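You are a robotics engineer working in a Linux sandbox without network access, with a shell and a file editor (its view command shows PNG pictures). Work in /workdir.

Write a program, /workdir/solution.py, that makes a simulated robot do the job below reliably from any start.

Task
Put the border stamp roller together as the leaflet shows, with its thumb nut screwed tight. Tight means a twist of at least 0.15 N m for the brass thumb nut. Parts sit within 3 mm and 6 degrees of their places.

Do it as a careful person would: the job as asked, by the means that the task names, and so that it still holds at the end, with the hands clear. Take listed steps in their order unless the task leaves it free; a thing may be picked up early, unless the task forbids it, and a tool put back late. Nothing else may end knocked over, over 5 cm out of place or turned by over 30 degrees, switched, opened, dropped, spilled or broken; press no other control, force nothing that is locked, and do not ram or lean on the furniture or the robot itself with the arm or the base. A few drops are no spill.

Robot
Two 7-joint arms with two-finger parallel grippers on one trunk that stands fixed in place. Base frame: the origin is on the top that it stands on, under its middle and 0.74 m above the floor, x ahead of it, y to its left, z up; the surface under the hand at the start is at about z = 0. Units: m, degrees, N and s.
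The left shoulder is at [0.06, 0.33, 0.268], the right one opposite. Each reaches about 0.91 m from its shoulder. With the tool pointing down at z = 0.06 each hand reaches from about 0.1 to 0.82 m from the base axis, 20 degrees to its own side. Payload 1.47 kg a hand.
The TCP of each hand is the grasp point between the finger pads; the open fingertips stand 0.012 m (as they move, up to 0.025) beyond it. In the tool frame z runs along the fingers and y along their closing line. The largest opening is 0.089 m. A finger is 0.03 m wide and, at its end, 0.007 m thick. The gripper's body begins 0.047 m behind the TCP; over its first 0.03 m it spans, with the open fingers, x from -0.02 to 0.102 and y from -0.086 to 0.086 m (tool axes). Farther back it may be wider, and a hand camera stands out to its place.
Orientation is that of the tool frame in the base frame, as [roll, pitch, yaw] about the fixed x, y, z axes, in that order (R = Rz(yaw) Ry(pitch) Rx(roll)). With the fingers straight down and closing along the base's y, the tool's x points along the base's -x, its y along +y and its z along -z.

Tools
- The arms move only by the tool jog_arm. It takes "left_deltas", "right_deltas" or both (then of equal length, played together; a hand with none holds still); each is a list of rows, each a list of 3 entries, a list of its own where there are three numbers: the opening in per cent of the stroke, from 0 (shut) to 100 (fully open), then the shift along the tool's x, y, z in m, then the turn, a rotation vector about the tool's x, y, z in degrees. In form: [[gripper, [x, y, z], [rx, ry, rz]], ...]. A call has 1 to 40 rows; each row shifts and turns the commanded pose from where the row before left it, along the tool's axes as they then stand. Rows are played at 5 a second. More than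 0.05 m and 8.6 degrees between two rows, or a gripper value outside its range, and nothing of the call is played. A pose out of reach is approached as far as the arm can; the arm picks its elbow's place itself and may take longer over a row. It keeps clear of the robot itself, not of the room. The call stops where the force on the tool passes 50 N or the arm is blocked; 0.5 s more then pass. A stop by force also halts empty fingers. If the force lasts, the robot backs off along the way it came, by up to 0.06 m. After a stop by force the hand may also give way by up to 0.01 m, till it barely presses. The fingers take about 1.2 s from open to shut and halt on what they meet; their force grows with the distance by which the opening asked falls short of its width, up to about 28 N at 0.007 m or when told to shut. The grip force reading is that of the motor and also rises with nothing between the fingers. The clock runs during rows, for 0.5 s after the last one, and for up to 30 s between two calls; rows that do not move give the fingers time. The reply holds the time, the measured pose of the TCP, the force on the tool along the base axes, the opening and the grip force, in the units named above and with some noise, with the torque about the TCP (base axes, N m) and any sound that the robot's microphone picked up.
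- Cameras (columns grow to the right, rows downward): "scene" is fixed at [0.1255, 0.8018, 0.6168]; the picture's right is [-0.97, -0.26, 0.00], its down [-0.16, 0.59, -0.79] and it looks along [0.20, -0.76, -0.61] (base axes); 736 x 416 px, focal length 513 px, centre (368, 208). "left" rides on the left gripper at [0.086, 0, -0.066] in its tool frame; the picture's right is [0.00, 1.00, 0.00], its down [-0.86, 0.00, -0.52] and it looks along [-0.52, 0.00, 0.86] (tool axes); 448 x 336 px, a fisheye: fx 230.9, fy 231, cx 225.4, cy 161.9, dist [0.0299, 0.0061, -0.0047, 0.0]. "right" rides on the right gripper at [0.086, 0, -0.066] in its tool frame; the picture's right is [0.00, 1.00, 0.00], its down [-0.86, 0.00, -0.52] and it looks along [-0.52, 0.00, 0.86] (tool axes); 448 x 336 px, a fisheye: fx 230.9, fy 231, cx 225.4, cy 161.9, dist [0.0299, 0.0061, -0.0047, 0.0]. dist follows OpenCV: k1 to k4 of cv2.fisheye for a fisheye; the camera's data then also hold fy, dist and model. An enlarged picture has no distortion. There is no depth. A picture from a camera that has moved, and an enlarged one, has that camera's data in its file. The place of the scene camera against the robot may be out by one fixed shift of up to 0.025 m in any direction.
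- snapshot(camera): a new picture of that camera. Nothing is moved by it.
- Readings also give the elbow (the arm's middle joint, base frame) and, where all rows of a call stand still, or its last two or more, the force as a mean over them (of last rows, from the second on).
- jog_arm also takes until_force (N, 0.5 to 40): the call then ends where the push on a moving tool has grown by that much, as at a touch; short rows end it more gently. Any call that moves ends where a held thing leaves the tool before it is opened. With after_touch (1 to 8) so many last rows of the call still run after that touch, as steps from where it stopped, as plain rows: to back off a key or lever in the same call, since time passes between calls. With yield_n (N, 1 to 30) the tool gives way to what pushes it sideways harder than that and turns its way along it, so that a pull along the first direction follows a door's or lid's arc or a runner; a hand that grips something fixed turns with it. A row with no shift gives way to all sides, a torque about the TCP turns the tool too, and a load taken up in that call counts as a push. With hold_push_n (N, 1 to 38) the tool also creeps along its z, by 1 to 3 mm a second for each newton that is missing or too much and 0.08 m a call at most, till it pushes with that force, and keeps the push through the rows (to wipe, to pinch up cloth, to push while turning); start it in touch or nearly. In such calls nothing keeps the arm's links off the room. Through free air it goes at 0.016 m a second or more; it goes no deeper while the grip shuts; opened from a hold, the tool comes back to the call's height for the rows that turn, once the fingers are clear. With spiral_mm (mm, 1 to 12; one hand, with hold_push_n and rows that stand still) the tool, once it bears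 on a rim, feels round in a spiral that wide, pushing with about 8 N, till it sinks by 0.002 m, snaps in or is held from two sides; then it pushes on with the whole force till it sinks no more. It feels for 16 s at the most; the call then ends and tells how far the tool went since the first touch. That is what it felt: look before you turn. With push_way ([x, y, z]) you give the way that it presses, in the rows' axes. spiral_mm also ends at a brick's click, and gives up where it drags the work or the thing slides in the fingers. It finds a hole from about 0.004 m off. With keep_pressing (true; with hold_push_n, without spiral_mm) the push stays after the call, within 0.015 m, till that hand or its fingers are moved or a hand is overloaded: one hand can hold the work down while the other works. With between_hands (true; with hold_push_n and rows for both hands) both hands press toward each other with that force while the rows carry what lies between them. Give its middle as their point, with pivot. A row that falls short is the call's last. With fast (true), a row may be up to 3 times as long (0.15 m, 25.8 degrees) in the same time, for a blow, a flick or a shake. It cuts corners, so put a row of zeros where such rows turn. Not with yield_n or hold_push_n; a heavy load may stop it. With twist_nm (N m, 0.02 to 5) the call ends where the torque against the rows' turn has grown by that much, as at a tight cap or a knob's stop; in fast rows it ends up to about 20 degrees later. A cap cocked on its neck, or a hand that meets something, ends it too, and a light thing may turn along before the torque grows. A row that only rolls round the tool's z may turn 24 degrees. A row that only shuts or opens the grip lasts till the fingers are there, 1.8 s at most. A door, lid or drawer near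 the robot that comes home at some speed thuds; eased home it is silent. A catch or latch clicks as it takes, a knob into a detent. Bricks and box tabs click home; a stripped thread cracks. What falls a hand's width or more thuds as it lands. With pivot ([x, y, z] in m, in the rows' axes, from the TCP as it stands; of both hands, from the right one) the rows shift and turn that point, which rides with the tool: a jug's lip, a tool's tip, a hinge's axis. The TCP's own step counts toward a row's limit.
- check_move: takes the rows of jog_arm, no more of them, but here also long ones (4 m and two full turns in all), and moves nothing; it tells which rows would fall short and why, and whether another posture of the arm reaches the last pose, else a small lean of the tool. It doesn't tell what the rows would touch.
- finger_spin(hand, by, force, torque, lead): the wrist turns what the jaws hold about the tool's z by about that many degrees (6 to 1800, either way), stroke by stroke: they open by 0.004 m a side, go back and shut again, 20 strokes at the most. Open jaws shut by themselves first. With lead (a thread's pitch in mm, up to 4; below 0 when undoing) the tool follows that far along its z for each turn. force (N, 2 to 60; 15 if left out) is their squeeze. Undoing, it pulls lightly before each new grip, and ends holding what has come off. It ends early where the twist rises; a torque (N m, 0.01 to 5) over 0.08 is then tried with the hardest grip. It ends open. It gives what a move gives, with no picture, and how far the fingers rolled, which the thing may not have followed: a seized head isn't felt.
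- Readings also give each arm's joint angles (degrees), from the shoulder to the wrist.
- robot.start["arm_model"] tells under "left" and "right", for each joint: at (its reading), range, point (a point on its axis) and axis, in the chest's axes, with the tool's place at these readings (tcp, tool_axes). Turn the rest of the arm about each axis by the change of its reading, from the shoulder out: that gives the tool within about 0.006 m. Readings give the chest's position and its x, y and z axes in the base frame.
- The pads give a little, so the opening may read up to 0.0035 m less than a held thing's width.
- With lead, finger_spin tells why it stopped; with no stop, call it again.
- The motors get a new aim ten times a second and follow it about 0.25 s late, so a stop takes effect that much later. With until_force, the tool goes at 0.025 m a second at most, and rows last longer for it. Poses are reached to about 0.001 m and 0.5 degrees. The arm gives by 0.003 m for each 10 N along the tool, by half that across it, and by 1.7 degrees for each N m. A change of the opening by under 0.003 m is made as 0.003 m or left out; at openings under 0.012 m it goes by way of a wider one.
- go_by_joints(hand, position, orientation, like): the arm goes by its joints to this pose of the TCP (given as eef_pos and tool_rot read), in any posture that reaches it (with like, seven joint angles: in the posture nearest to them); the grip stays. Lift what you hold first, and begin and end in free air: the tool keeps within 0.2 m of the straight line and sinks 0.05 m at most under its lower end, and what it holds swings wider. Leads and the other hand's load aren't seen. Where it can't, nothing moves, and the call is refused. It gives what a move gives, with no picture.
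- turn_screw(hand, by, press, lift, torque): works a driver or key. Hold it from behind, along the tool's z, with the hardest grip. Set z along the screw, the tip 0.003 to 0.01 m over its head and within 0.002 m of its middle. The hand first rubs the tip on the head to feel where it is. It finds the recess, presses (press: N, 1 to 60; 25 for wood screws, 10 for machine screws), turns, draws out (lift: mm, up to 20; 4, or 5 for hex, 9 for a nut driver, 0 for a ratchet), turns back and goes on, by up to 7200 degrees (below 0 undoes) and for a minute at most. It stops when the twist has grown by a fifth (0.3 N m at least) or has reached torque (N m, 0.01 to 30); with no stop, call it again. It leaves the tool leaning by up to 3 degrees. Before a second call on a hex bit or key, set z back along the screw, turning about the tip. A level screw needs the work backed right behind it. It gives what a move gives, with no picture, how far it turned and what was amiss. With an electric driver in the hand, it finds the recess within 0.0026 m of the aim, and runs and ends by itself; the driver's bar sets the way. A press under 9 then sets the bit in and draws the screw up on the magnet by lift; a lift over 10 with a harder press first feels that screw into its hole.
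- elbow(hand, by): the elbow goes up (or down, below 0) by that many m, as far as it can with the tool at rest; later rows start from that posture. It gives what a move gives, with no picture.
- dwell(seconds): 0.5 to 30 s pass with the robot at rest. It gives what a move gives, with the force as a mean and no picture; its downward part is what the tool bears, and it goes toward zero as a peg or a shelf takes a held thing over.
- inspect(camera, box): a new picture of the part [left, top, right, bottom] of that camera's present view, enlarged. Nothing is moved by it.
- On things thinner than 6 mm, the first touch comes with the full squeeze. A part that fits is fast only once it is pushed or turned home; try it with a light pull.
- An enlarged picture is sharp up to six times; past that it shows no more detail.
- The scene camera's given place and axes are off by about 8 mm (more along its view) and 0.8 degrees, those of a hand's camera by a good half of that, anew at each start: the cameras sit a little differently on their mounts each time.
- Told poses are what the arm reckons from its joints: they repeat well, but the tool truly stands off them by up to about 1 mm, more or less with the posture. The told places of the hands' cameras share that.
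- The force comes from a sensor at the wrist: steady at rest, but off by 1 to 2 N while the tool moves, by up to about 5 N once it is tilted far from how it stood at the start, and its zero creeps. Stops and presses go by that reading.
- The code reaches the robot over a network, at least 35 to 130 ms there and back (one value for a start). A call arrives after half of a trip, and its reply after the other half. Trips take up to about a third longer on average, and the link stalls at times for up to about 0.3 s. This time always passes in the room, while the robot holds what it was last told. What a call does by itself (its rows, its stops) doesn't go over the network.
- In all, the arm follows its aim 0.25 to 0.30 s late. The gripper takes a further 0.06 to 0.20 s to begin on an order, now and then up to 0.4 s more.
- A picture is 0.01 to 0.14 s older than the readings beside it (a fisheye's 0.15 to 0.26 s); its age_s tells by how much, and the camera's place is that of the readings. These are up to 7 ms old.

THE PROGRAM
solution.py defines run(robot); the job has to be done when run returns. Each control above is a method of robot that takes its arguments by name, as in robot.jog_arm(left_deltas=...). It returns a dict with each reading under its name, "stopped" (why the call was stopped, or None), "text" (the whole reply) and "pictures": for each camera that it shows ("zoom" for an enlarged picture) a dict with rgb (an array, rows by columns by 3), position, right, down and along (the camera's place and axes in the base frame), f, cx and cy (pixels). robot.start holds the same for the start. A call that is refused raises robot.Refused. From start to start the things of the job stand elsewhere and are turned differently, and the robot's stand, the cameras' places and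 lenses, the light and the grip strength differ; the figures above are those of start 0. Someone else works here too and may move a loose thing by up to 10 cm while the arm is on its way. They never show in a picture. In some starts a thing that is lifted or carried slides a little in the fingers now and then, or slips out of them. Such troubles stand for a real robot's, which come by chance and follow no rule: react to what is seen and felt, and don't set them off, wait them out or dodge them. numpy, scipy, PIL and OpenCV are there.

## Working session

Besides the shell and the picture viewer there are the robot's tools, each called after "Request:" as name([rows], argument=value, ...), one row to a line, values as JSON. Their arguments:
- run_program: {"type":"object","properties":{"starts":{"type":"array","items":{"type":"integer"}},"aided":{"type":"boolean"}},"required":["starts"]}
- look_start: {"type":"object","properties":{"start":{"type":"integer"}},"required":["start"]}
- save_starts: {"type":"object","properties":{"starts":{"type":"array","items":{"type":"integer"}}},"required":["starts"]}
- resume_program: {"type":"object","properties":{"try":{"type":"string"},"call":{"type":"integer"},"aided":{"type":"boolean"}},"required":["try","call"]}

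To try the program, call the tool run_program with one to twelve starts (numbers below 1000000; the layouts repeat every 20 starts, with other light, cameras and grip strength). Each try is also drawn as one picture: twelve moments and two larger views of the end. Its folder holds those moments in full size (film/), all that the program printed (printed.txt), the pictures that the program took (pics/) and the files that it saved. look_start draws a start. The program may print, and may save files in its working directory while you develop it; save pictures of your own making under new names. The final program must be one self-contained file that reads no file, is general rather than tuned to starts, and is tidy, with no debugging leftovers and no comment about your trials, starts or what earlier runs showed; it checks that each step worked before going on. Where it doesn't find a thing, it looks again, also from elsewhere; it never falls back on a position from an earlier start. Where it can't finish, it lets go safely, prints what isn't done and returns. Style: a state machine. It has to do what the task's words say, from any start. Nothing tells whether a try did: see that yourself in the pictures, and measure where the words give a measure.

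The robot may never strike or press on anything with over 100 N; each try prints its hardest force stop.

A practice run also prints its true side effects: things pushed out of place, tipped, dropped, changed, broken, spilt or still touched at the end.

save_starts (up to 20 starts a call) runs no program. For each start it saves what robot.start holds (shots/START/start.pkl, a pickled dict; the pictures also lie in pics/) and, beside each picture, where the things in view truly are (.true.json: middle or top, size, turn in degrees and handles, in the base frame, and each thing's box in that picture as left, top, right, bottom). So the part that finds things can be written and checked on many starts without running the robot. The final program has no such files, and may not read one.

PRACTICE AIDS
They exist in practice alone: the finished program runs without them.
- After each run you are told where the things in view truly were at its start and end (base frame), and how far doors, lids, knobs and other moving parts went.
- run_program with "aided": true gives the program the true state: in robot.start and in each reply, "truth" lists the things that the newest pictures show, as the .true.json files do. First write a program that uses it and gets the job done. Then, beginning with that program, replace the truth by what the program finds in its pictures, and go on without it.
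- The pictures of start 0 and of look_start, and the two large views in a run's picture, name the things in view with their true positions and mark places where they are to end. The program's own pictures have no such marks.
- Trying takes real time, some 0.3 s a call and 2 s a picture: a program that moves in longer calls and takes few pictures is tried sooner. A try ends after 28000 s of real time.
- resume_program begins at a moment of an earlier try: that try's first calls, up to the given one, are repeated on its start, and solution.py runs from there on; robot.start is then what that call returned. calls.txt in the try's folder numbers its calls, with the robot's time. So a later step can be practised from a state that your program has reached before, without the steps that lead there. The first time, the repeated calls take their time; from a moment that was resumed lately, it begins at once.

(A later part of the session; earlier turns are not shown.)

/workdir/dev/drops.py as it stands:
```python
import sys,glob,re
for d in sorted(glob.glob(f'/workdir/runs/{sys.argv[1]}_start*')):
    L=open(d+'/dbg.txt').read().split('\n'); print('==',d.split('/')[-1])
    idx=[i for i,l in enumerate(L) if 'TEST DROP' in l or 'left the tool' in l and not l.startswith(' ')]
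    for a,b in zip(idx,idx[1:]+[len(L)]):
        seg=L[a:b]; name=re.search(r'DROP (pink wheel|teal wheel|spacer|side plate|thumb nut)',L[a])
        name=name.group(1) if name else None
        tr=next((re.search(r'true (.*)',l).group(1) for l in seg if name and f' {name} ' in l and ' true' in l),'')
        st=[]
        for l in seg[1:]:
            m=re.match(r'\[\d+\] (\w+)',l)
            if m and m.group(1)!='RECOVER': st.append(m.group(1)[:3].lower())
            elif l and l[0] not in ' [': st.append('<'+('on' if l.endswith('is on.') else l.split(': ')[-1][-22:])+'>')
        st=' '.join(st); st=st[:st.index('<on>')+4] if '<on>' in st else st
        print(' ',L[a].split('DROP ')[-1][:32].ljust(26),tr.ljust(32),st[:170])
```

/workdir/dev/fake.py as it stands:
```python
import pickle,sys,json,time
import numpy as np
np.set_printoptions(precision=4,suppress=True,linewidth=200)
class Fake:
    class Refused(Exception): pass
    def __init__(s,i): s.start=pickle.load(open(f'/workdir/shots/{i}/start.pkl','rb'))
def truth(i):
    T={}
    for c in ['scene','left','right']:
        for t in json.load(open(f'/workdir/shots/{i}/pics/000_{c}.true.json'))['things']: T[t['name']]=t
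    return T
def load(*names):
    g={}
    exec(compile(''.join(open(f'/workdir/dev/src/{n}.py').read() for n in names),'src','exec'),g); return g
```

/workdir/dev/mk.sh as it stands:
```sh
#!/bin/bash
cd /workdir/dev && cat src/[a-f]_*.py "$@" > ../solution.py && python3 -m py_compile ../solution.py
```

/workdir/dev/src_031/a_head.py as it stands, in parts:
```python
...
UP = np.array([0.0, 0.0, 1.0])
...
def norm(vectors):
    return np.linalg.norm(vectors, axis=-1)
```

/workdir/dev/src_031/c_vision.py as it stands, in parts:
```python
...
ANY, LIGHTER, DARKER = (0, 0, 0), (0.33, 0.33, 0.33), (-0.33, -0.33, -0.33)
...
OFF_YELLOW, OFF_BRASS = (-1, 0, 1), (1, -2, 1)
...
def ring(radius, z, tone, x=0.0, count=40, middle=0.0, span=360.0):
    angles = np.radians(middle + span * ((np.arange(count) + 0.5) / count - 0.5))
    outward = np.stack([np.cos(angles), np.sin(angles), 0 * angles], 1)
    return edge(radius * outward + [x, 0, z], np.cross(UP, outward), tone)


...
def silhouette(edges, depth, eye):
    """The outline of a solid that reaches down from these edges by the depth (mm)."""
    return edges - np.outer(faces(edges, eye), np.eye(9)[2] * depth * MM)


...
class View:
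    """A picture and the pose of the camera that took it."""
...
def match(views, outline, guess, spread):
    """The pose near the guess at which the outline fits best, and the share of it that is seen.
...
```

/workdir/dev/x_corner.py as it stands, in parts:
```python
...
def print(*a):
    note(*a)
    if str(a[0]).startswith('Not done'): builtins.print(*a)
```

```bash
cd /workdir/runs; for d in 033_*; do echo "== $d: $(grep -o '^\[[0-9]*\] [A-Z_]*' $d/dbg.txt | awk '{printf "%s ", tolower(substr($2,1,3))}')"; grep "SOUND" $d/dbg.txt | sort | uniq -c | cut -c1-150; grep -A30 "SCREW fitted" $d/dbg.txt | grep "twist_nm" | cut -c1-220; done
```

```text
== 033_start100: pre sur arr sur fet fit che sur fet fit che sur fet rec sur fet fit che sur fet fit che sur fet fit che hol scr lea 
      [522] left jog_arm 10 {'twist_nm': 0.22} [261.8 191.7  65.3 -61.9   0.6] F [-0.7 -0.8  0.5] Tz -0.06 w 23.7 stopped in row 3 (left hand): the torque grew by the amount asked; the 
== 033_start101: pre sur arr sur fet fit che sur fet fit che sur fet fit che sur fet fit che sur fet fit che hol scr lea 
      [478] left jog_arm 10 {'twist_nm': 0.22} [252.1 221.8  63.2 -41.3   0.6] F [-0.2 -0.3 -0.1] Tz -0.08 w 22.0 stopped in row 3 (left hand): the torque grew by the amount asked; the 
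== 033_start102: pre sur arr rec sur arr sur fet fit che sur fet fit che sur fet fit che sur fet rec sur fet set sur fet fit che sur fet fit che hol scr lea 
      [605] left jog_arm 10 {'twist_nm': 0.22} [239.8 140.7  65.9 -70.6   0.1] F [-0.4 -1.   0.4] Tz -0.11 w 22.3 stopped in row 4 (left hand): the torque grew by the amount asked; the 
== 033_start103: pre sur arr sur fet fit che sur fet fit che sur fet fit che sur fet fit che sur fet fit che hol scr lea 
      [536] left jog_arm 10 {'twist_nm': 0.22} [241.1 190.3  62.4 -61.4   0.6] F [-1.7  0.1  1.1] Tz -0.18 w 22.0 stopped in row 3 (left hand): the torque grew by the amount asked; the 
== 033_start104: pre sur fet fit che sur fet fit che sur fet fit che sur fet fit che sur fet fit che hol scr lea 
      [463] left jog_arm 10 {'twist_nm': 0.22} [295.5 216.2  63.7 -22.6   0.6] F [-0.9 -0.8 -0.7] Tz -0.16 w 22.1 stopped in row 3 (left hand): the torque grew by the amount asked; the 
== 033_start105: pre sur arr sur fet fit che sur fet fit che sur fet fit che sur fet fit che sur fet fit che hol scr lea 
      [505] left jog_arm 10 {'twist_nm': 0.22} [251.1  89.3  65.9 -46.1   0.9] F [-0.8 -0.4  0.3] Tz -0.03 w 22.3 stopped in row 3 (left hand): the torque grew by the amount asked; the 
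== 033_start94: pre sur arr sur fet fit che sur fet fit che sur fet fit che sur fet rec sur fet fit che sur fet fit che hol scr lea 
      [524] left jog_arm 10 {'twist_nm': 0.22} [291.2 179.3  67.2 -63.8   0.8] F [ 0.2 -0.6 -0.5] Tz -0.08 w 22.4 stopped in row 4 (left hand): the torque grew by the amount asked; the 
== 033_start95: pre sur arr sur fet fit che sur fet fit che sur fet fit che sur fet fit rec sur fet set sur fet fit che sur fet rec sur fet fit rec sur fet fit che hol scr lea 
      [619] left jog_arm 10 {'twist_nm': 0.22} [328.6 143.2  65.7 -49.8   0.7] F [-0.2 -0.6  0.1] Tz -0.09 w 22.0 stopped in row 3 (left hand): the torque grew by the amount asked; the 
== 033_start96: pre sur arr sur fet fit che sur fet fit che sur fet fit che sur fet fit che sur fet fit che hol scr lea 
      [494] left jog_arm 10 {'twist_nm': 0.22} [249.8 121.5  64.2 163.    0.4] F [-1.   0.   0.4] Tz -0.17 w 22.3 stopped in row 4 (left hand): the torque grew by the amount asked; the 
== 033_start97: pre sur fet rec sur fet fit che sur fet fit che sur fet fit che sur fet fit che sur fet fit che hol scr lea 
      [477] left jog_arm 10 {'twist_nm': 0.22} [230.3 162.1  66.7 -49.5   0.5] F [0.2 0.2 0.5] Tz 0.05 w 22.5 stopped in row 3 (left hand): the torque grew by the amount asked; the 
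== 033_start98: pre sur arr sur fet fit che sur fet fit che sur fet fit che sur fet fit che sur fet fit che hol scr lea 
      [488] left jog_arm 10 {'twist_nm': 0.22} [310.5 148.9  64.1 -48.7   1. ] F [ 0.3 -0.5 -0.1] Tz -0.05 w 22.5 stopped in row 3 (left hand): the torque grew by the amount asked; the 
== 033_start99: pre sur arr sur fet fit che sur fet fit che sur fet fit che sur fet fit che sur fet fit che hol scr lea 
      [486] left jog_arm 10 {'twist_nm': 0.22} [250.6 181.8  63.4 163.2   1.3] F [-0.5 -0.5  0.4] Tz -0.14 w 21.9 stopped in row 3 (left hand): the torque grew by the amount asked; the 
```

```bash
cd /workdir/runs; grep -l "SOUND" */dbg.txt */printed.txt 2>/dev/null | head; grep -h -i "sound\|thud\|crack\|click" */dbg.txt */printed.txt 2>/dev/null | cut -c1-160 | sort | uniq -c | sort -rn | head -10; grep -h "finger_spin" 033_start9[4-7]/dbg.txt | cut -c1-230; cat 033_start96/calls.txt | tail -22
```

```text
022_start64/dbg.txt
016_start40/printed.txt
      2       SOUND heard: thud
      [422] left finger_spin 0 {'by': 900, 'lead': 1.0, 'torque': 0.22} [290.3 180.2  69.5 -44.1   0.6] F [ 0.3 -0.3 -0.2] Tz 0.0 w 34.5  900.0
      [476] left finger_spin 0 {'by': 900, 'lead': 1.0, 'torque': 0.22} [290.7 179.2  67.6 135.2   0.6] F [ 0.2 -0.1 -0.1] Tz 0.0 w 34.5  900.0
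      [522] left finger_spin 0 {'by': 900, 'lead': 1.0, 'torque': 0.22} [291.2 179.2  67.2 -62.2   0.9] F [ 0.3 -0.5 -0.2] Tz 0.0 w 34.5 the twist at the wrist rose to the torque asked for 409.0
      [518] left finger_spin 0 {'by': 900, 'lead': 1.0, 'torque': 0.22} [328.6 143.1  68.  -65.5   0.2] F [0.  0.2 0.5] Tz 0.0 w 34.4  900.0
      [579] left finger_spin 0 {'by': 900, 'lead': 1.0, 'torque': 0.22} [328.7 143.5  66.6 -65.5   0.7] F [0.  0.1 0.3] Tz 0.0 w 34.4  900.0
      [616] left finger_spin 0 {'by': 900, 'lead': 1.0, 'torque': 0.22} [328.8 143.1  65.7 -48.7   0.7] F [0.  0.  0.3] Tz -0.01 w 34.4 the twist at the wrist rose to the torque asked for 392.0
      [393] left finger_spin 0 {'by': 900, 'lead': 1.0, 'torque': 0.22} [249.6 122.1  68.3 129.3   0.4] F [-0.3  0.4  0.2] Tz -0.01 w 35.6  900.0
      [455] left finger_spin 0 {'by': 900, 'lead': 1.0, 'torque': 0.22} [250.6 121.3  65.6 128.4   0.6] F [-0.7  0.4  0.7] Tz -0.01 w 35.6  900.0
      [492] left finger_spin 0 {'by': 900, 'lead': 1.0, 'torque': 0.22} [249.7 121.4  64.2 165.1   0.5] F [-0.3  0.6  0.3] Tz -0.02 w 35.6 the twist at the wrist rose to the torque asked for 329.0
      [369] left finger_spin 0 {'by': 900, 'lead': 1.0, 'torque': 0.22} [230.6 162.   70.1 130.1   0.3] F [0.2 0.2 0.2] Tz 0.0 w 35.7  900.0
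      [429] left finger_spin 0 {'by': 900, 'lead': 1.0, 'torque': 0.22} [229.5 162.6  67.9 129.4   0.8] F [0.5 0.  0. ] Tz 0.0 w 35.7  900.0
      [474] left finger_spin 0 {'by': 900, 'lead': 1.0, 'torque': 0.22} [230.2 161.8  66.8 -47.6   0.6] F [0.2 0.3 0.2] Tz 0.0 w 34.4 the twist at the wrist rose to the torque asked for 411.0
269 322.7 s dwell
270 322.8 s inspect
271 326.0 s jog_arm
272 327.6 s jog_arm
273 328.8 s dwell
274 328.8 s inspect
275 328.9 s inspect
276 330.6 s jog_arm
277 332.0 s jog_arm
278 392.9 s finger_spin
279 455.3 s finger_spin
280 491.7 s finger_spin
281 492.9 s jog_arm
282 494.2 s jog_arm
283 495.4 s jog_arm
284 497.0 s jog_arm
285 498.2 s dwell
286 498.2 s inspect
287 498.3 s inspect
288 499.8 s jog_arm
289 503.6 s jog_arm
290 506.8 s jog_arm
```

```bash
cd /workdir/dev; cat x_drop2.py; ./mk.sh y_dbg.py x_drop2.py
```

```text
MOST_VISITS=60
DROPS=2
_rng=None; _n={}
def _drop(self,d,key,tag):
    _n[key]=_n.get(key,0)+1
    self.left.move(shifted(self.left.pose,d)); self.left.set_fingers(self.part.width+0.012)
    self.held=None
    raise Setback(f'TEST DROP {self.part.name} {tag}')
def rng(self):
    global _rng
    if _rng is None: _rng=np.random.default_rng(int(abs(self.bench.handle[0,3])*1e7))
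    return _rng
_mh=Job.measure_held
def mh(self):
    _mh(self); key=self.part.name
    if _n.get(key,0)<DROPS and self.left.pose[2,3]>0.085:
        r=rng(self).uniform(0.002,0.04) if _n.get(key,0)==0 else rng(self).uniform(0,0.0015); a=rng(self).uniform(0,2*np.pi); d=np.array([r*np.cos(a),r*np.sin(a),0])
        _drop(self,d,key,(d@self.bench.handle[:3,:3]*1e3).round()[:2])
Job.measure_held=mh
_fit=Job.fit
def fit(self):
    key=self.part.name+'t'
    if not _n.get(key):
        d=(self.bench.handle-self.left.pose)[:3,3]*[1,1,0]; d=d/norm(d)*rng(self).uniform(0.0,0.1)
        _drop(self,d,key,f'tray {norm(d)*1e3:.0f}')
    return _fit(self)
Job.fit=fit
_sv=Job.survey
def sv(self):
    self._fails=getattr(self,'_fails',0)+1
    if self._fails>5: return State.GIVE_UP
    return _sv(self)
Job.survey=sv
_sh=Job.shut
def sh(self,arm,w,name):
    _sh(self,arm,w,name)
    if name!='handle': self._fails=0
Job.shut=sh
_run=run
def run(robot):
    global _rng
    _rng=None; _n.clear(); _run(robot)
def print(*a):
    note(*a)
    if str(a[0]).startswith('Not done'): builtins.print(*a)
```

Request:
run_program(starts=[106,107,108,109,110,111], aided=true)

```text
start 106: the program ran to its end; ended at 1279 s after 967 calls; force stops 0; side effects: none; picture: runs/034_start106/film.png
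truly, at the start (base frame, m): roller handle middle [0.337, 0.193, 0.025], turned -153.0 degrees; pink stamp wheel middle [0.41, 0.341, 0.012], turned -99.0 degrees; black spacer middle [0.248, -0.066, 0.017], turned -69.0 degrees; teal stamp wheel middle [0.336, 0.399, 0.011], turned -99.0 degrees; steel side plate middle [0.336, -0.07, 0.016], turned -69.0 degrees; brass thumb nut middle [0.274, -0.131, 0.013], turned -69.0 degrees; roller leaflet middle [0.6, 0.158, 0.133], turned -89.0 degrees; stamp wheel tray middle [0.372, 0.373, 0.008], turned -99.0 degrees; roller fittings tray middle [0.294, -0.086, 0.009], turned -69.0 degrees; iron type holder middle [0.34, 0.64, 0.011], turned -90.0 degrees
truly, at the end (base frame, m): roller handle middle [0.323, 0.148, 0.025], turned -41.0 degrees; pink stamp wheel middle [0.262, 0.201, 0.01], turned -34.0 degrees; teal stamp wheel middle [0.262, 0.201, 0.027], turned 160.0 degrees; steel side plate middle [0.281, 0.184, 0.035], turned -41.0 degrees; brass thumb nut middle [0.262, 0.2, 0.044], turned 133.0 degrees; roller leaflet middle [0.6, 0.158, 0.133], turned -89.0 degrees; roller fittings tray middle [0.294, -0.086, 0.009], turned -69.0 degrees; stamp wheel tray middle [0.372, 0.373, 0.008], turned -99.0 degrees

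start 107: the program ran to its end; ended at 11504 s after 2935 calls; force stops 0; side effects: none; picture: runs/034_start107/film.png
truly, at the start (base frame, m): roller handle middle [0.228, 0.053, 0.025], turned 25.0 degrees; pink stamp wheel middle [0.354, 0.273, 0.012], turned -100.0 degrees; black spacer middle [0.264, -0.136, 0.017], turned -89.0 degrees; teal stamp wheel middle [0.281, 0.331, 0.011], turned -100.0 degrees; steel side plate middle [0.345, -0.17, 0.016], turned -89.0 degrees; brass thumb nut middle [0.265, -0.206, 0.013], turned -89.0 degrees; roller leaflet middle [0.547, 0.112, 0.133], turned -91.0 degrees; roller fittings tray middle [0.3, -0.17, 0.009], turned -89.0 degrees; stamp wheel tray middle [0.317, 0.305, 0.008], turned -100.0 degrees
truly, at the end (base frame, m): roller handle middle [0.303, 0.087, 0.025], turned -48.0 degrees; pink stamp wheel middle [0.249, 0.148, 0.01], turned -91.0 degrees; teal stamp wheel middle [0.249, 0.148, 0.027], turned -134.0 degrees; steel side plate middle [0.266, 0.128, 0.035], turned 131.0 degrees; brass thumb nut middle [0.249, 0.147, 0.044], turned 142.0 degrees; stamp wheel tray middle [0.317, 0.305, 0.008], turned -100.0 degrees; roller leaflet middle [0.547, 0.112, 0.133], turned -91.0 degrees; roller fittings tray middle [0.3, -0.17, 0.009], turned -89.0 degrees
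Not done: the thumb nut is not tight.

start 108: the program ran to its end; ended at 1401 s after 1044 calls; force stops 0; side effects: none; picture: runs/034_start108/film.png
truly, at the start (base frame, m): roller handle middle [0.351, 0.114, 0.025], turned 17.0 degrees; pink stamp wheel middle [0.399, 0.338, 0.012], turned -101.0 degrees; black spacer middle [0.252, -0.085, 0.017], turned -120.0 degrees; teal stamp wheel middle [0.327, 0.397, 0.011], turned -101.0 degrees; steel side plate middle [0.304, -0.155, 0.016], turned -120.0 degrees; brass thumb nut middle [0.217, -0.145, 0.013], turned -120.0 degrees; roller leaflet middle [0.596, 0.147, 0.133], turned -90.0 degrees; stamp wheel tray middle [0.362, 0.37, 0.008], turned -101.0 degrees; roller fittings tray middle [0.265, -0.133, 0.009], turned -120.0 degrees
truly, at the end (base frame, m): roller handle middle [0.342, 0.128, 0.025], turned -51.0 degrees; pink stamp wheel middle [0.291, 0.191, 0.01], turned 130.0 degrees; teal stamp wheel middle [0.291, 0.191, 0.027], turned 45.0 degrees; steel side plate middle [0.307, 0.17, 0.035], turned 130.0 degrees; brass thumb nut middle [0.291, 0.191, 0.044], turned -135.0 degrees; roller leaflet middle [0.596, 0.147, 0.133], turned -90.0 degrees; stamp wheel tray middle [0.362, 0.37, 0.008], turned -101.0 degrees; roller fittings tray middle [0.265, -0.133, 0.009], turned -120.0 degrees

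start 109: the program ran to its end; ended at 1412 s after 1037 calls; force stops 0; side effects: none; picture: runs/034_start109/film.png
truly, at the start (base frame, m): roller handle middle [0.323, 0.201, 0.025], turned 33.0 degrees; pink stamp wheel middle [0.385, 0.397, 0.012], turned -91.0 degrees; black spacer middle [0.246, -0.023, 0.017], turned -99.0 degrees; teal stamp wheel middle [0.303, 0.443, 0.011], turned -91.0 degrees; steel side plate middle [0.319, -0.07, 0.016], turned -99.0 degrees; brass thumb nut middle [0.235, -0.092, 0.013], turned -99.0 degrees; roller leaflet middle [0.607, 0.166, 0.133], turned -89.0 degrees; roller fittings tray middle [0.275, -0.063, 0.009], turned -99.0 degrees; stamp wheel tray middle [0.343, 0.423, 0.008], turned -91.0 degrees
truly, at the end (base frame, m): roller handle middle [0.337, 0.162, 0.025], turned -46.0 degrees; pink stamp wheel middle [0.281, 0.219, 0.01], turned 90.0 degrees; teal stamp wheel middle [0.281, 0.22, 0.027], turned 43.0 degrees; steel side plate middle [0.299, 0.201, 0.035], turned 134.0 degrees; brass thumb nut middle [0.281, 0.219, 0.044], turned 173.0 degrees; roller leaflet middle [0.607, 0.166, 0.133], turned -89.0 degrees; roller fittings tray middle [0.275, -0.063, 0.009], turned -99.0 degrees; stamp wheel tray middle [0.343, 0.423, 0.008], turned -91.0 degrees

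start 110: the program ran to its end; ended at 1641 s after 1240 calls; force stops 0; side effects: none; picture: runs/034_start110/film.png
truly, at the start (base frame, m): roller handle middle [0.316, 0.088, 0.025], turned -29.0 degrees; pink stamp wheel middle [0.365, 0.274, 0.012], turned -90.0 degrees; black spacer middle [0.284, -0.097, 0.017], turned -82.0 degrees; teal stamp wheel middle [0.283, 0.319, 0.011], turned -90.0 degrees; steel side plate middle [0.368, -0.12, 0.016], turned -82.0 degrees; brass thumb nut middle [0.295, -0.166, 0.013], turned -82.0 degrees; roller leaflet middle [0.555, 0.074, 0.133], turned -91.0 degrees; stamp wheel tray middle [0.323, 0.299, 0.008], turned -90.0 degrees; roller fittings tray middle [0.324, -0.126, 0.009], turned -82.0 degrees
truly, at the end (base frame, m): roller handle middle [0.299, 0.083, 0.025], turned -47.0 degrees; pink stamp wheel middle [0.244, 0.142, 0.01], turned 53.0 degrees; teal stamp wheel middle [0.244, 0.142, 0.027], turned -136.0 degrees; steel side plate middle [0.262, 0.123, 0.035], turned -48.0 degrees; brass thumb nut middle [0.244, 0.142, 0.044], turned -137.0 degrees; roller leaflet middle [0.555, 0.074, 0.133], turned -91.0 degrees; roller fittings tray middle [0.324, -0.127, 0.009], turned -81.0 degrees; stamp wheel tray middle [0.323, 0.299, 0.008], turned -90.0 degrees

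start 111: the program ran to its end; ended at 2172 s after 1586 calls; force stops 0; side effects: none; picture: runs/034_start111/film.png
truly, at the start (base frame, m): roller handle middle [0.27, 0.128, 0.025], turned -167.0 degrees; pink stamp wheel middle [0.314, 0.341, 0.012], turned -75.0 degrees; black spacer middle [0.201, -0.112, 0.017], turned -56.0 degrees; teal stamp wheel middle [0.223, 0.364, 0.011], turned -75.0 degrees; steel side plate middle [0.287, -0.097, 0.016], turned -56.0 degrees; brass thumb nut middle [0.24, -0.17, 0.013], turned -56.0 degrees; roller leaflet middle [0.5, 0.14, 0.133], turned -90.0 degrees; roller fittings tray middle [0.25, -0.122, 0.009], turned -56.0 degrees; stamp wheel tray middle [0.267, 0.355, 0.008], turned -75.0 degrees
truly, at the end (base frame, m): roller handle middle [0.297, 0.127, 0.025], turned -67.0 degrees; pink stamp wheel middle [0.266, 0.202, 0.01], turned 57.0 degrees; teal stamp wheel middle [0.266, 0.202, 0.027], turned -177.0 degrees; steel side plate middle [0.276, 0.178, 0.035], turned -67.0 degrees; brass thumb nut middle [0.265, 0.202, 0.044], turned 149.0 degrees; roller leaflet middle [0.5, 0.14, 0.133], turned -90.0 degrees; roller fittings tray middle [0.25, -0.122, 0.009], turned -56.0 degrees; stamp wheel tray middle [0.267, 0.355, 0.008], turned -75.0 degrees
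```

```bash
cd /workdir/runs/034_start107; grep -n "HOLD fitted" dbg.txt | head -3; sed -n '/HOLD fitted/,$p' dbg.txt | grep -v " tray " | cut -c1-230 | head -70; sed -n '/HOLD fitted/,$p' dbg.txt | grep -v "^ \|^\[" | sort | uniq -c
```

```text
820:[1567] HOLD fitted=5
843:[1927] HOLD fitted=5
866:[2299] HOLD fitted=5
[1567] HOLD fitted=5
    v584 roller 0.82 at [248.1 142.9   0.6 -53.9   0. ] d [-0.1 -0.   0.1 -0.1] 
    v585 roller 0.81 at [248.  142.9   0.6 -53.9   0. ] d [-0.1 -0.   0.1  0. ] 
      [1590] right jog_arm 13 {'until_force': 6.0} [336.3  21.9  28.8 -53.9  19.9] F [-0.9 -0.3  0.7] Tz 0.01 w 50.0  
      [1591] right jog_arm 1 {} [336.8  21.2  29.  -54.   19.9] F [-0.8 -0.2  0.8] Tz -0.02 w 26.0  
[1591] SCREW fitted=5
    v586 roller 0.79 at [248.  143.    0.7 -52.8   0. ] d [-0.1  0.1  0.2  1. ] 
    v587 thumb nut 0.61 at [247.9 143.3  34.1 -60.3   0. ] d [-0.2  0.  -5.9 -7.5]  true [248. 142.  37.] -23.0 180
    v588 thumb nut 0.61 at [247.9 143.3  34.1 -60.2   0.2] d [-0.2  0.1 -5.9 -7.4]  true [248. 142.  37.] -23.0 180
      [1595] left jog_arm 6 {'until_force': 4.0} [247.6 143.1  62.1 126.2   0.1] F [ 0.4  0.9 -0.6] Tz -0.05 w 37.5  
      [1656] left finger_spin 0 {'by': 900, 'lead': 1.0, 'torque': 0.22} [247.5 143.5  62.1 125.5   0.5] F [ 0.5  0.5 -1.2] Tz -0.05 w 35.5  900.0
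      [1716] left finger_spin 0 {'by': 900, 'lead': 1.0, 'torque': 0.22} [248.1 143.9  62.3 124.9   0.8] F [ 0.1  0.3 -1. ] Tz -0.06 w 34.5  900.0
      [1776] left finger_spin 0 {'by': 900, 'lead': 1.0, 'torque': 0.22} [247.9 144.9  64.2 124.5   1.1] F [ 0.2  0.3 -0.7] Tz -0.05 w 34.5  900.0
      [1837] left finger_spin 0 {'by': 900, 'lead': 1.0, 'torque': 0.22} [248.2 142.9  66.  123.8   0.7] F [ 0.5  0.3 -0.9] Tz -0.07 w 34.5  900.0
      [1897] left finger_spin 0 {'by': 900, 'lead': 1.0, 'torque': 0.22} [248.8 144.   66.2 122.6   0.8] F [-0.3  0.2 -0.5] Tz -0.07 w 34.5  900.0
      [1898] left jog_arm 1 {} [248.8 144.   66.2 122.6   0.8] F [-0.3  0.3 -0.7] Tz -0.06 w 22.0  
      [1900] left jog_arm 10 {'twist_nm': 0.22} [249.1 144.   66.4 112.8   0.7] F [ 0.1  0.3 -0.8] Tz -0.06 w 22.0  
Screw: the thumb nut does not bear the twist.
[1903] RECOVER fitted=5
[1920] SURVEY fitted=5
    v591 roller 0.70 at [248.2 142.5   0.6 -53.9   0. ] d [-0.9 -4.   0.1  2.1] 
[1927] HOLD fitted=5
    v592 roller 0.74 at [248.2 143.4   0.8 -53.7   0. ] d [-0.7  0.6  0.3  0.2] 
    v593 roller 0.74 at [248.2 143.4   0.7 -53.6   0. ] d [-0.   0.1  0.2  0.1] 
      [1957] right jog_arm 13 {'until_force': 6.0} [337.3  22.2  29.2 -53.9  19.9] F [-1.2 -0.4  0.8] Tz 0.02 w 50.5  
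      [1958] right jog_arm 1 {} [337.   22.1  29.1 -53.6  19.9] F [-1.2  0.1  1. ] Tz 0.02 w 26.0  
[1958] SCREW fitted=5
    v594 roller 0.65 at [248.2 143.5   0.6 -53.2   0. ] d [-0.   0.   0.1  0.5] 
    v595 thumb nut 0.58 at [248.6 143.6  34.3 -52.    0.1] d [ 0.2  0.4 -5.7  1.1]  true [248. 142.  37.] 135.0 180
    v596 thumb nut 0.42 at [248.2 143.8  34.9 -53.1   1.9] d [-0.3  0.2 -5.1  0.1]  true [248. 142.  37.] 135.0 180
      [1962] left jog_arm 6 {'until_force': 4.0} [248.8 143.3  61.7 126.3   0.3] F [ 0.1  0.3 -0.9] Tz -0.06 w 38.5  
      [2022] left finger_spin 0 {'by': 900, 'lead': 1.0, 'torque': 0.22} [248.8 143.3  62.  125.6   0.9] F [ 0.5  0.5 -1. ] Tz -0.06 w 35.5  900.0
      [2083] left finger_spin 0 {'by': 900, 'lead': 1.0, 'torque': 0.22} [249.7 142.8  63.7 124.9   0.6] F [ 0.   0.4 -1. ] Tz -0.07 w 34.5  900.0
      [2143] left finger_spin 0 {'by': 900, 'lead': 1.0, 'torque': 0.22} [248.6 144.5  64.6 123.9   0.5] F [ 0.   0.3 -1. ] Tz -0.09 w 34.5  900.0
      [2204] left finger_spin 0 {'by': 900, 'lead': 1.0, 'torque': 0.22} [248.2 144.2  66.  123.1   0.4] F [-0.1  0.3 -1.2] Tz -0.08 w 34.5  900.0
      [2264] left finger_spin 0 {'by': 900, 'lead': 1.0, 'torque': 0.22} [247.9 142.9  65.9 122.6   0.8] F [ 0.4  0.6 -0.9] Tz -0.07 w 34.5  900.0
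      [2265] left jog_arm 1 {} [247.9 142.9  65.9 122.6   0.8] F [ 0.3  0.6 -1.1] Tz -0.07 w 22.5  
      [2268] left jog_arm 10 {'twist_nm': 0.22} [248.4 143.   65.9 112.5   0.9] F [ 0.   0.4 -1.3] Tz -0.08 w 22.5  
Screw: the thumb nut does not bear the twist.
[2270] RECOVER fitted=5
[2292] SURVEY fitted=5
    v599 roller 0.70 at [247.9 142.7   0.6 -53.6   0. ] d [-2.3 -5.8  0.1  2.4] 
[2299] HOLD fitted=5
    v600 roller 0.75 at [248.1 143.5   0.6 -53.4   0. ] d [-0.6  0.6  0.1  0.2] 
    v601 roller 0.74 at [248.1 143.5   0.7 -53.2   0. ] d [ 0.1 -0.   0.2  0.2] 
      [2328] right jog_arm 12 {'until_force': 6.0} [337.9  23.1  29.  -53.   19.8] F [-0.5 -1.   1.3] Tz 0.02 w 50.5  
      [2329] right jog_arm 1 {} [337.7  23.1  29.  -53.   19.8] F [-0.4 -0.9  1.4] Tz 0.05 w 26.0  
[2329] SCREW fitted=5
    v602 roller 0.72 at [247.9 143.6   0.7 -53.    0. ] d [-0.2 -0.1  0.2  0.2] 
    v603 thumb nut 0.57 at [248.  143.4  34.  -53.    0.1] d [ 0.2 -0.1 -6.  -0. ]  true [248. 142.  37.] -45.0 180
    v604 thumb nut 0.57 at [247.9 143.3  34.  -53.3   0.6] d [ 0.2 -0.1 -6.  -0.3]  true [248. 142.  37.] -45.0 180
      [2333] left jog_arm 6 {'until_force': 4.0} [247.8 143.2  62.3 126.5   0.3] F [ 0.   0.7 -1.3] Tz -0.06 w 38.0  
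      [2394] left finger_spin 0 {'by': 900, 'lead': 1.0, 'torque': 0.22} [248.9 143.8  62.9 126.3   1.1] F [-0.5  0.3 -0.9] Tz -0.08 w 35.5  900.0
      [2454] left finger_spin 0 {'by': 900, 'lead': 1.0, 'torque': 0.22} [247.9 144.6  63.1 125.6   0.6] F [-0.1  0.3 -1. ] Tz -0.09 w 36.5  900.0
      [2515] left finger_spin 0 {'by': 900, 'lead': 1.0, 'torque': 0.22} [247.3 143.2  64.3 124.9   0.1] F [-0.1  0.  -1. ] Tz -0.09 w 34.5  900.0
      [2575] left finger_spin 0 {'by': 900, 'lead': 1.0, 'torque': 0.22} [248.1 143.9  64.2 124.9   0.5] F [ 0.   0.5 -1.5] Tz -0.08 w 34.5  900.0
      [2635] left finger_spin 0 {'by': 900, 'lead': 1.0, 'torque': 0.22} [247.4 145.   64.8 124.5   0.8] F [-0.1  0.7 -1.6] Tz -0.08 w 34.5  900.0
      [2636] left jog_arm 1 {} [247.3 145.   64.8 124.5   0.8] F [-0.3  0.9 -1.4] Tz -0.08 w 22.5  
      [2639] left jog_arm 10 {'twist_nm': 0.22} [247.5 144.8  64.9 114.4   0.8] F [ 0.1  0.1 -1.3] Tz -0.08 w 22.5  
Screw: the thumb nut does not bear the twist.
[2642] RECOVER fitted=5
[2662] SURVEY fitted=5
    v607 roller 0.65 at [247.4 142.7   0.6 -53.    0. ] d [-2.5  1.2  0.1 -1. ] 
[2670] HOLD fitted=5
    v608 roller 0.67 at [247.6 143.2   0.7 -52.9   0. ] d [-0.3  0.4  0.2  0. ] 
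    v609 roller 0.70 at [247.6 143.2   0.8 -52.6   0. ] d [0.  0.  0.3 0.4] 
      [2697] right jog_arm 12 {'until_force': 6.0} [338.7  24.   28.4 -52.5  20.2] F [-0.8 -1.   1.2] Tz 0.01 w 50.5  
      [2699] right jog_arm 1 {} [338.8  24.2  28.9 -52.5  20.2] F [-1.1 -1.4  2.7] Tz 0.04 w 26.0  
[2699] SCREW fitted=5
    v610 roller 0.72 at [247.4 143.3   0.8 -51.9   0. ] d [-0.2 -0.2  0.3  0.6] 
      1 Not done: the thumb nut is not tight.
     27 Screw: the thumb nut does not bear the twist.
```

```bash
cd /workdir/dev; python3 drops.py 034 | cut -c1-220 | awk 'length>118 || /==/'
```

```text
== 034_start106
  thumb nut [ 27. -21.].     [268. 155.   0.] 136.0 180       sur <is not in plain sight.> sea fet set sur <is not in plain sight.> sea fet set sur fet fit
== 034_start107
  pink wheel [-0. -0.].      [262. 118.  22.] 83.0 51         sur <is not in plain sight.> sea fet set sur fet fit che <on>
  side plate [-1. -0.].      [270. 143.  33.] 5.0 32          sur <is not in plain sight.> sea <posture for the place.> sur <is not in plain sight.> sea sur fet set sur fet
  Fetch: the left hand did not arr                                  sur <is not in plain sight.> sea fet set sur fet fit
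== 034_start108
  side plate [-1.  1.].      [314. 189.  32.] 130.0 5         sur fet <old of the side plate.> sur fet set sur fet fit che <on>
== 034_start109
  spacer [0. 0.].            [235. 341.   8.] -113.0 90       sur <is not in plain sight.> sea fet set sur fet fit che <on>
  thumb nut [ 10. -16.].     [261. 170.   0.] -149.0 180      sur <is not in plain sight.> sea fet set sur <is not in plain sight.> sea fet set sur fet fit
== 034_start110
  thumb nut tray 67.         [ 260. -131.    6.] 12.0 180     sur <is not in plain sight.> sea fet set sur <is not in plain sight.> sea fet set sur fet fit
  thumb nut [  9. -12.].     [211. 118.   4.] -157.0 90       sur <is not in plain sight.> sea fet <y of the left fingers.> sur <is not in plain sight.> sea fet <y of the left fingers.> sur <is not in plain sight.> sea f
  thumb nut [ 1. -1.].       [202.  85.   0.] 151.0 180       sur <is not in plain sight.> sea fet set sur fet fit che <on>
== 034_start111
  spacer [20. 13.].          [385. 164.   8.] 4.0 90          sur <is not in plain sight.> sea fet <er hold of the spacer.> sur <is not in plain sight.> sea fet <er hold of the spacer.> sur fet <how where it was seen.> s
  side plate [-37.  -2.].    [225. 202.   0.] 88.0 180        sur fet <y of the left fingers.> sur fet <y of the left fingers.> sur nud sur fet fit
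  thumb nut [-1.  0.].       [219. 239.   3.] 52.0 46         sur <is not in plain sight.> sea fet set sur fet fit che <on>
```

```bash
cd /workdir/runs/034_start107; sed -n 765,820p dbg.txt | grep -v " tray " | cut -c1-200
```

```text
    v552 thumb nut 0.62 at [210.3  33.6  10.9   8.9  89.5] d [-0.2 -0.  -0.  -0. ]  true [217.  35.   4.] 107.0 90
    v553 thumb nut 0.56 at [227.6  38.5  10.9 111.4  89.6] d [-0.1 -0.1 -0.1 -0. ]  true [217.  35.   4.] 107.0 90
    v554 thumb nut 0.57 at [227.6  38.6  11.1   7.5  90.5] d [ 0.  -0.1 -0.1 -0. ]  true [217.  35.   4.] 107.0 90
[1436] FETCH fitted=4
    v555 thumb nut 0.71 at [211.   34.1  10.9  19.7  89.2] d [ 0.1  0.3  0.7 -0. ]  true [217.  35.   4.] 107.0 90
      [1452] left jog_arm 13 {'until_force': 4.0} [217.6  36.1  26.6  22.9   0.1] F [ 0.3  0.3 -1. ] Tz -0.06 w 40.0  
      [1454] left jog_arm 1 {} [217.6  36.1  26.6  22.9   0.1] F [ 0.5  0.5 -1.1] Tz -0.06 w 22.0  
[1457] SET_DOWN fitted=4
      [1479] left jog_arm 37 {'until_force': 4.0} [200.4  19.6  26.2 120.2  54.8] F [ 0.5  1.1 -0.4] Tz 0.01 w 22.0 stopped in row 34 (left hand): the force on the tool changed by as muc 
[1482] SURVEY fitted=4
    v558 roller 0.60 at [245.7 141.7   0.5 -53.2   0. ] d [-3.3 -5.4 -0.   2.8] 
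    v559 thumb nut 0.78 at [196.   27.2   2.   -0.1   0. ] d [-0.  -0.8 -6.  -0.1]  true [196.  27.   0.] 142.0 0
    v560 thumb nut 0.85 at [196.4  25.8   3.    0.6   6.5] d [ 0.4 -2.2 -5.   0.5]  true [196.  27.   0.] 142.0 0
[1490] FETCH fitted=4
    v561 thumb nut 0.94 at [196.9  27.4   0.4  -0.    0. ] d [ 0.9  0.2 -1.6  0.1]  true [196.  27.   0.] 142.0 0
      [1505] left jog_arm 12 {'until_force': 4.0} [197.   27.6  28.  -30.2   0.2] F [ 0.2  0.2 -0.6] Tz -0.05 w 40.0  
      [1507] left jog_arm 1 {} [197.   27.7  28.1 -30.2   0.2] F [ 0.1  0.3 -0.2] Tz -0.05 w 23.5  
[1510] FIT fitted=4
    v562 roller 0.65 at [246.5 141.5   0.3 -52.7   0. ] d [ 0.6  0.6 -0.2  0.5] 
    v563 thumb nut 0.77 at [246.7 140.4  59.1 -52.4   0.2] d [ 0.5 -0.3 -0.6  0.7]  true [246. 140.  59.] -75.0 0
    v564 thumb nut 0.78 at [246.6 140.5  59.1 -52.5   0.2] d [ 0.5 -0.3 -0.6  0.6]  true [246. 140.  59.] -75.0 0
Fit: TEST DROP thumb nut [1. 1.].
[1522] RECOVER fitted=4
[1524] SURVEY fitted=4
    v567 roller 0.61 at [245.7 141.4   0.4 -52.8   0. ] d [-2.8  1.9 -0.1 -0.8] 
    v568 thumb nut 0.41 at [272.4 120.5   7.2  -2.4   0. ] d [ 0.4  0.5 -0.8 -2.4]  true [266. 117.  37.] 155.0 180
    v569 thumb nut 0.48 at [272.  118.6   8.3   0.5   8.9] d [ 0.  -1.4  0.3  0.8]  true [266. 117.  37.] 155.0 180
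    v570 thumb nut 0.16 at [248.4 146.3   8.5   1.5   0. ] d [2.4 0.3 0.5 1.5]  true [266. 117.  37.] 155.0 180
    v571 thumb nut 0.29 at [249.5 146.2   7.8  -1.1  10.4] d [ 3.5  0.2 -0.2 -0.8]  true [266. 117.  37.] 155.0 180
    v572 thumb nut 0.17 at [242.2 139.1  44.6 -53.2   0.1] d [-0.3 -4.2 -4.9 -0.4]  true [266. 117.  37.] 155.0 180
    v573 thumb nut 0.21 at [244.  140.1  46.1 -53.    8.9] d [-0.  -2.1 -3.3 -0.1]  true [266. 117.  37.] 155.0 180
    v574 thumb nut 0.58 at [266.  117.6  33.   -2.5   0. ] d [-0.  -0.4  0.  -2.5]  true [266. 117.  37.] 155.0 180
    v575 thumb nut 0.61 at [269.  119.   32.5  -3.3  14.7] d [ 3.   1.  -0.5 -2.5]  true [266. 117.  37.] 155.0 180
[1531] FETCH fitted=4
    v576 thumb nut 0.57 at [266.6 117.9  33.   -2.5   0. ] d [0.6 0.4 0.  0. ]  true [266. 117.  37.] 155.0 180
    v577 thumb nut 0.58 at [266.7 117.7  33.2  -2.6   0.6] d [ 0.8  0.2  0.2 -0.1]  true [266. 117.  37.] 155.0 180
      [1546] left jog_arm 6 {'until_force': 4.0} [266.6 118.   60.7 -62.4   0.1] F [ 0.4  0.3 -0.8] Tz -0.05 w 36.7  
      [1547] left jog_arm 1 {} [266.9 117.2  61.6 -62.4   0. ] F [ 0.4 -1.   1.3] Tz -0.04 w 23.5  
[1549] FIT fitted=4
    v578 roller 0.69 at [248.1 142.6   0.5 -53.8   0. ] d [ 0.5  2.7  0.  -1. ] 
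    v579 thumb nut 0.50 at [248.4 141.5  59.8 -55.4   0.2] d [ 0.4 -0.   0.3 -2.6]  true [248. 141.  63.] -18.0 180
    v580 thumb nut 0.49 at [248.4 141.4  59.8 -55.4   0.2] d [ 0.4 -0.   0.3 -2.5]  true [248. 141.  63.] -18.0 180
    held [  0.9  -0.3 -28.2  -0.3  -0.1  -0. ]
      rel seat [-0.18 -0.48  8.48 -1.62] aim err [-0.5  -0.21  0.02]
      [1562] left jog_arm 10 {'until_force': 4.0} [247.6 143.3  71.  127.3   0.1] F [ 0.4  0.  -1.1] Tz -0.05 w 23.5  
      rel seat [-0.   -0.24 -0.72 -1.62] aim err [-0.2  -0.21  0.29]
[1564] CHECK fitted=4
    v581 thumb nut 0.48 at [248.2 142.7  37.4 -49.8   0.2] d [ -0.    0.  -12.2   4. ]  true [248. 142.  37.] -24.0 180
    v582 thumb nut 0.48 at [246.8 144.1  35.5 -59.8   8.6] d [ -2.   -0.2 -14.   -5.9]  true [248. 142.  37.] -24.0 180
    v583 roller 0.74 at [248.1 142.8   0.8 -53.8   0. ] d [-0.1  0.1  0.3  0. ] 
The thumb nut is on.
[1567] HOLD fitted=5
```

```bash
cd /workdir/runs/034_start107; cat ../../dev/mont.py | head -20; python3 ../../dev/mont.py ../../dev/a.png 4 0.7 v578.jpg v579.jpg v580.jpg v581.jpg v582.jpg v583.jpg v586.jpg v587.jpg
```

```text
import sys
from PIL import Image
def mont(files,out,cols=3,scale=1.0):
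    ims=[Image.open(f).convert('RGB') if isinstance(f,str) else Image.fromarray(f) for f in files]
    if scale!=1: ims=[i.resize((int(i.width*scale),int(i.height*scale)),Image.LANCZOS) for i in ims]
    w=max(i.width for i in ims);h=max(i.height for i in ims)
    rows=(len(ims)+cols-1)//cols
    M=Image.new('RGB',(w*cols,h*rows))
    for k,i in enumerate(ims): M.paste(i,((k%cols)*w,(k//cols)*h))
    M.save(out)
if __name__=='__main__':
    mont(sys.argv[4:],sys.argv[1],int(sys.argv[2]),float(sys.argv[3]))
```

View /workdir/dev/a.png

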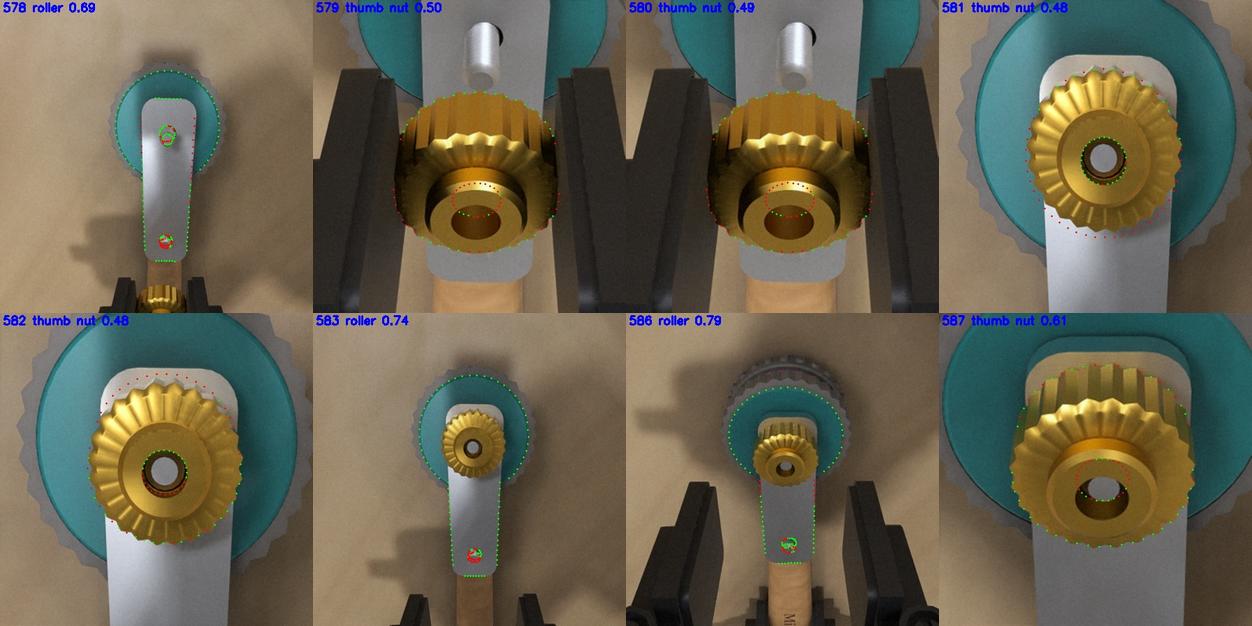

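```bash
cd /workdir/dev; cat > t55.py <<'E'
from fake import *
import glob,cv2
globals().update(load('a_head','b_arm','c_vision','d_parts','e_bench','f_job'))
def up_outline(r,z,n):
    def f(eye):
        rim = ring(11.64, 9.2, OFF_YELLOW, count=48)
        flanks = rim.copy()
        flanks[:, 3:6] += 0.45 * np.cross(rim[:, 3:6], UP) * np.tile([[-1], [1]], (24, 1))
        flanks[:, 2] = silhouette(rim, 8.5, eye)[:, 2]
        return np.vstack([flanks, ring(3.36, 14, ANY, count=28)]+([ring(r,z,ANY,count=n)] if n else []))
    return f
import os
if not os.path.exists('nuts.pkl'):
    D=[]
    for f in sorted(glob.glob('../runs/03[34]_*/log.pkl'))+sorted(glob.glob('../runs/027_*/log.pkl')):
        seen=set(); cnt=Counter()
        for i,l in enumerate(pickle.load(open(f,'rb'))):
            t=l['truth'].get('brass thumb nut')
            if l['tag']!='thumb nut' or t is None or l['spread'][3]>12 or l['spread'][3]in(6,8) or 10<t['tilt']<170: continue
            if norm(np.array(t['centre'][:2])-l['guess'][:2,3])>.01: continue
            key=(l['state'],t['tilt']>90,l['fitted']>=4); cnt[key]+=1
            if cnt[key]>(6 if key[1] else 1): continue
            D.append((f[8:-8],i+1,t['tilt'],l))
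    pickle.dump(D,open('nuts.pkl','wb'))
D=pickle.load(open('nuts.pkl','rb'))
if __name__=='__main__':
    print(len(D))
    R={}
    for name,i,tilt,l in D:
        v=View(l['pic'],l['camera'])
        s=[match([v],o,l['guess'],l['spread']).support for o in(nut_outline,up_outline(0,0,0),up_outline(6.4,14,28),up_outline(7,13.5,28))]
        R.setdefault((l['state'],tilt>90),[]).append(s)
    for k,v in sorted(R.items()):
        v=np.array(v); d=v[:,1:]-v[:,:1]
        print(k,len(v),'upright',v[:,0].min().round(2),v[:,0].max().round(2),'| up mean',v[:,1:].mean(0).round(2),'diff min',d.min(0).round(2),'max',d.max(0).round(2))
E
time python3 t55.py
```

```text
171
('check', False) 19 upright 0.79 1.0 | up mean [0.59 0.44 0.44] diff min [-0.32 -0.59 -0.49] max [-0.26 -0.39 -0.4 ]
('check', True) 1 upright 0.48 0.48 | up mean [0.82 0.61 0.83] diff min [0.34 0.14 0.35] max [0.34 0.14 0.35]
('fetch', False) 22 upright 0.93 0.96 | up mean [0.58 0.43 0.43] diff min [-0.38 -0.53 -0.54] max [-0.33 -0.5  -0.5 ]
('fetch', True) 5 upright 0.37 0.63 | up mean [0.7  0.58 0.64] diff min [ 0.03  0.01 -0.02] max [0.31 0.17 0.26]
('fit', False) 22 upright 0.72 0.86 | up mean [0.43 0.33 0.34] diff min [-0.49 -0.51 -0.52] max [-0.29 -0.37 -0.37]
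('fit', True) 3 upright 0.43 0.5 | up mean [0.77 0.61 0.63] diff min [0.28 0.11 0.13] max [0.34 0.19 0.2 ]
('screw', False) 19 upright 0.85 0.89 | up mean [0.52 0.39 0.38] diff min [-0.37 -0.5  -0.51] max [-0.33 -0.45 -0.47]
('screw', True) 6 upright 0.52 0.61 | up mean [0.81 0.61 0.69] diff min [0.21 0.   0.09] max [0.27 0.05 0.13]
('survey', False) 46 upright 0.94 0.98 | up mean [0.63 0.46 0.47] diff min [-0.36 -0.53 -0.65] max [-0.3  -0.46 -0.45]
('survey', True) 28 upright 0.28 0.67 | up mean [0.85 0.74 0.76] diff min [-0.03 -0.08 -0.01] max [0.64 0.48 0.6 ]
real	0m37.647s
user	0m34.360s
sys	0m2.194s
```

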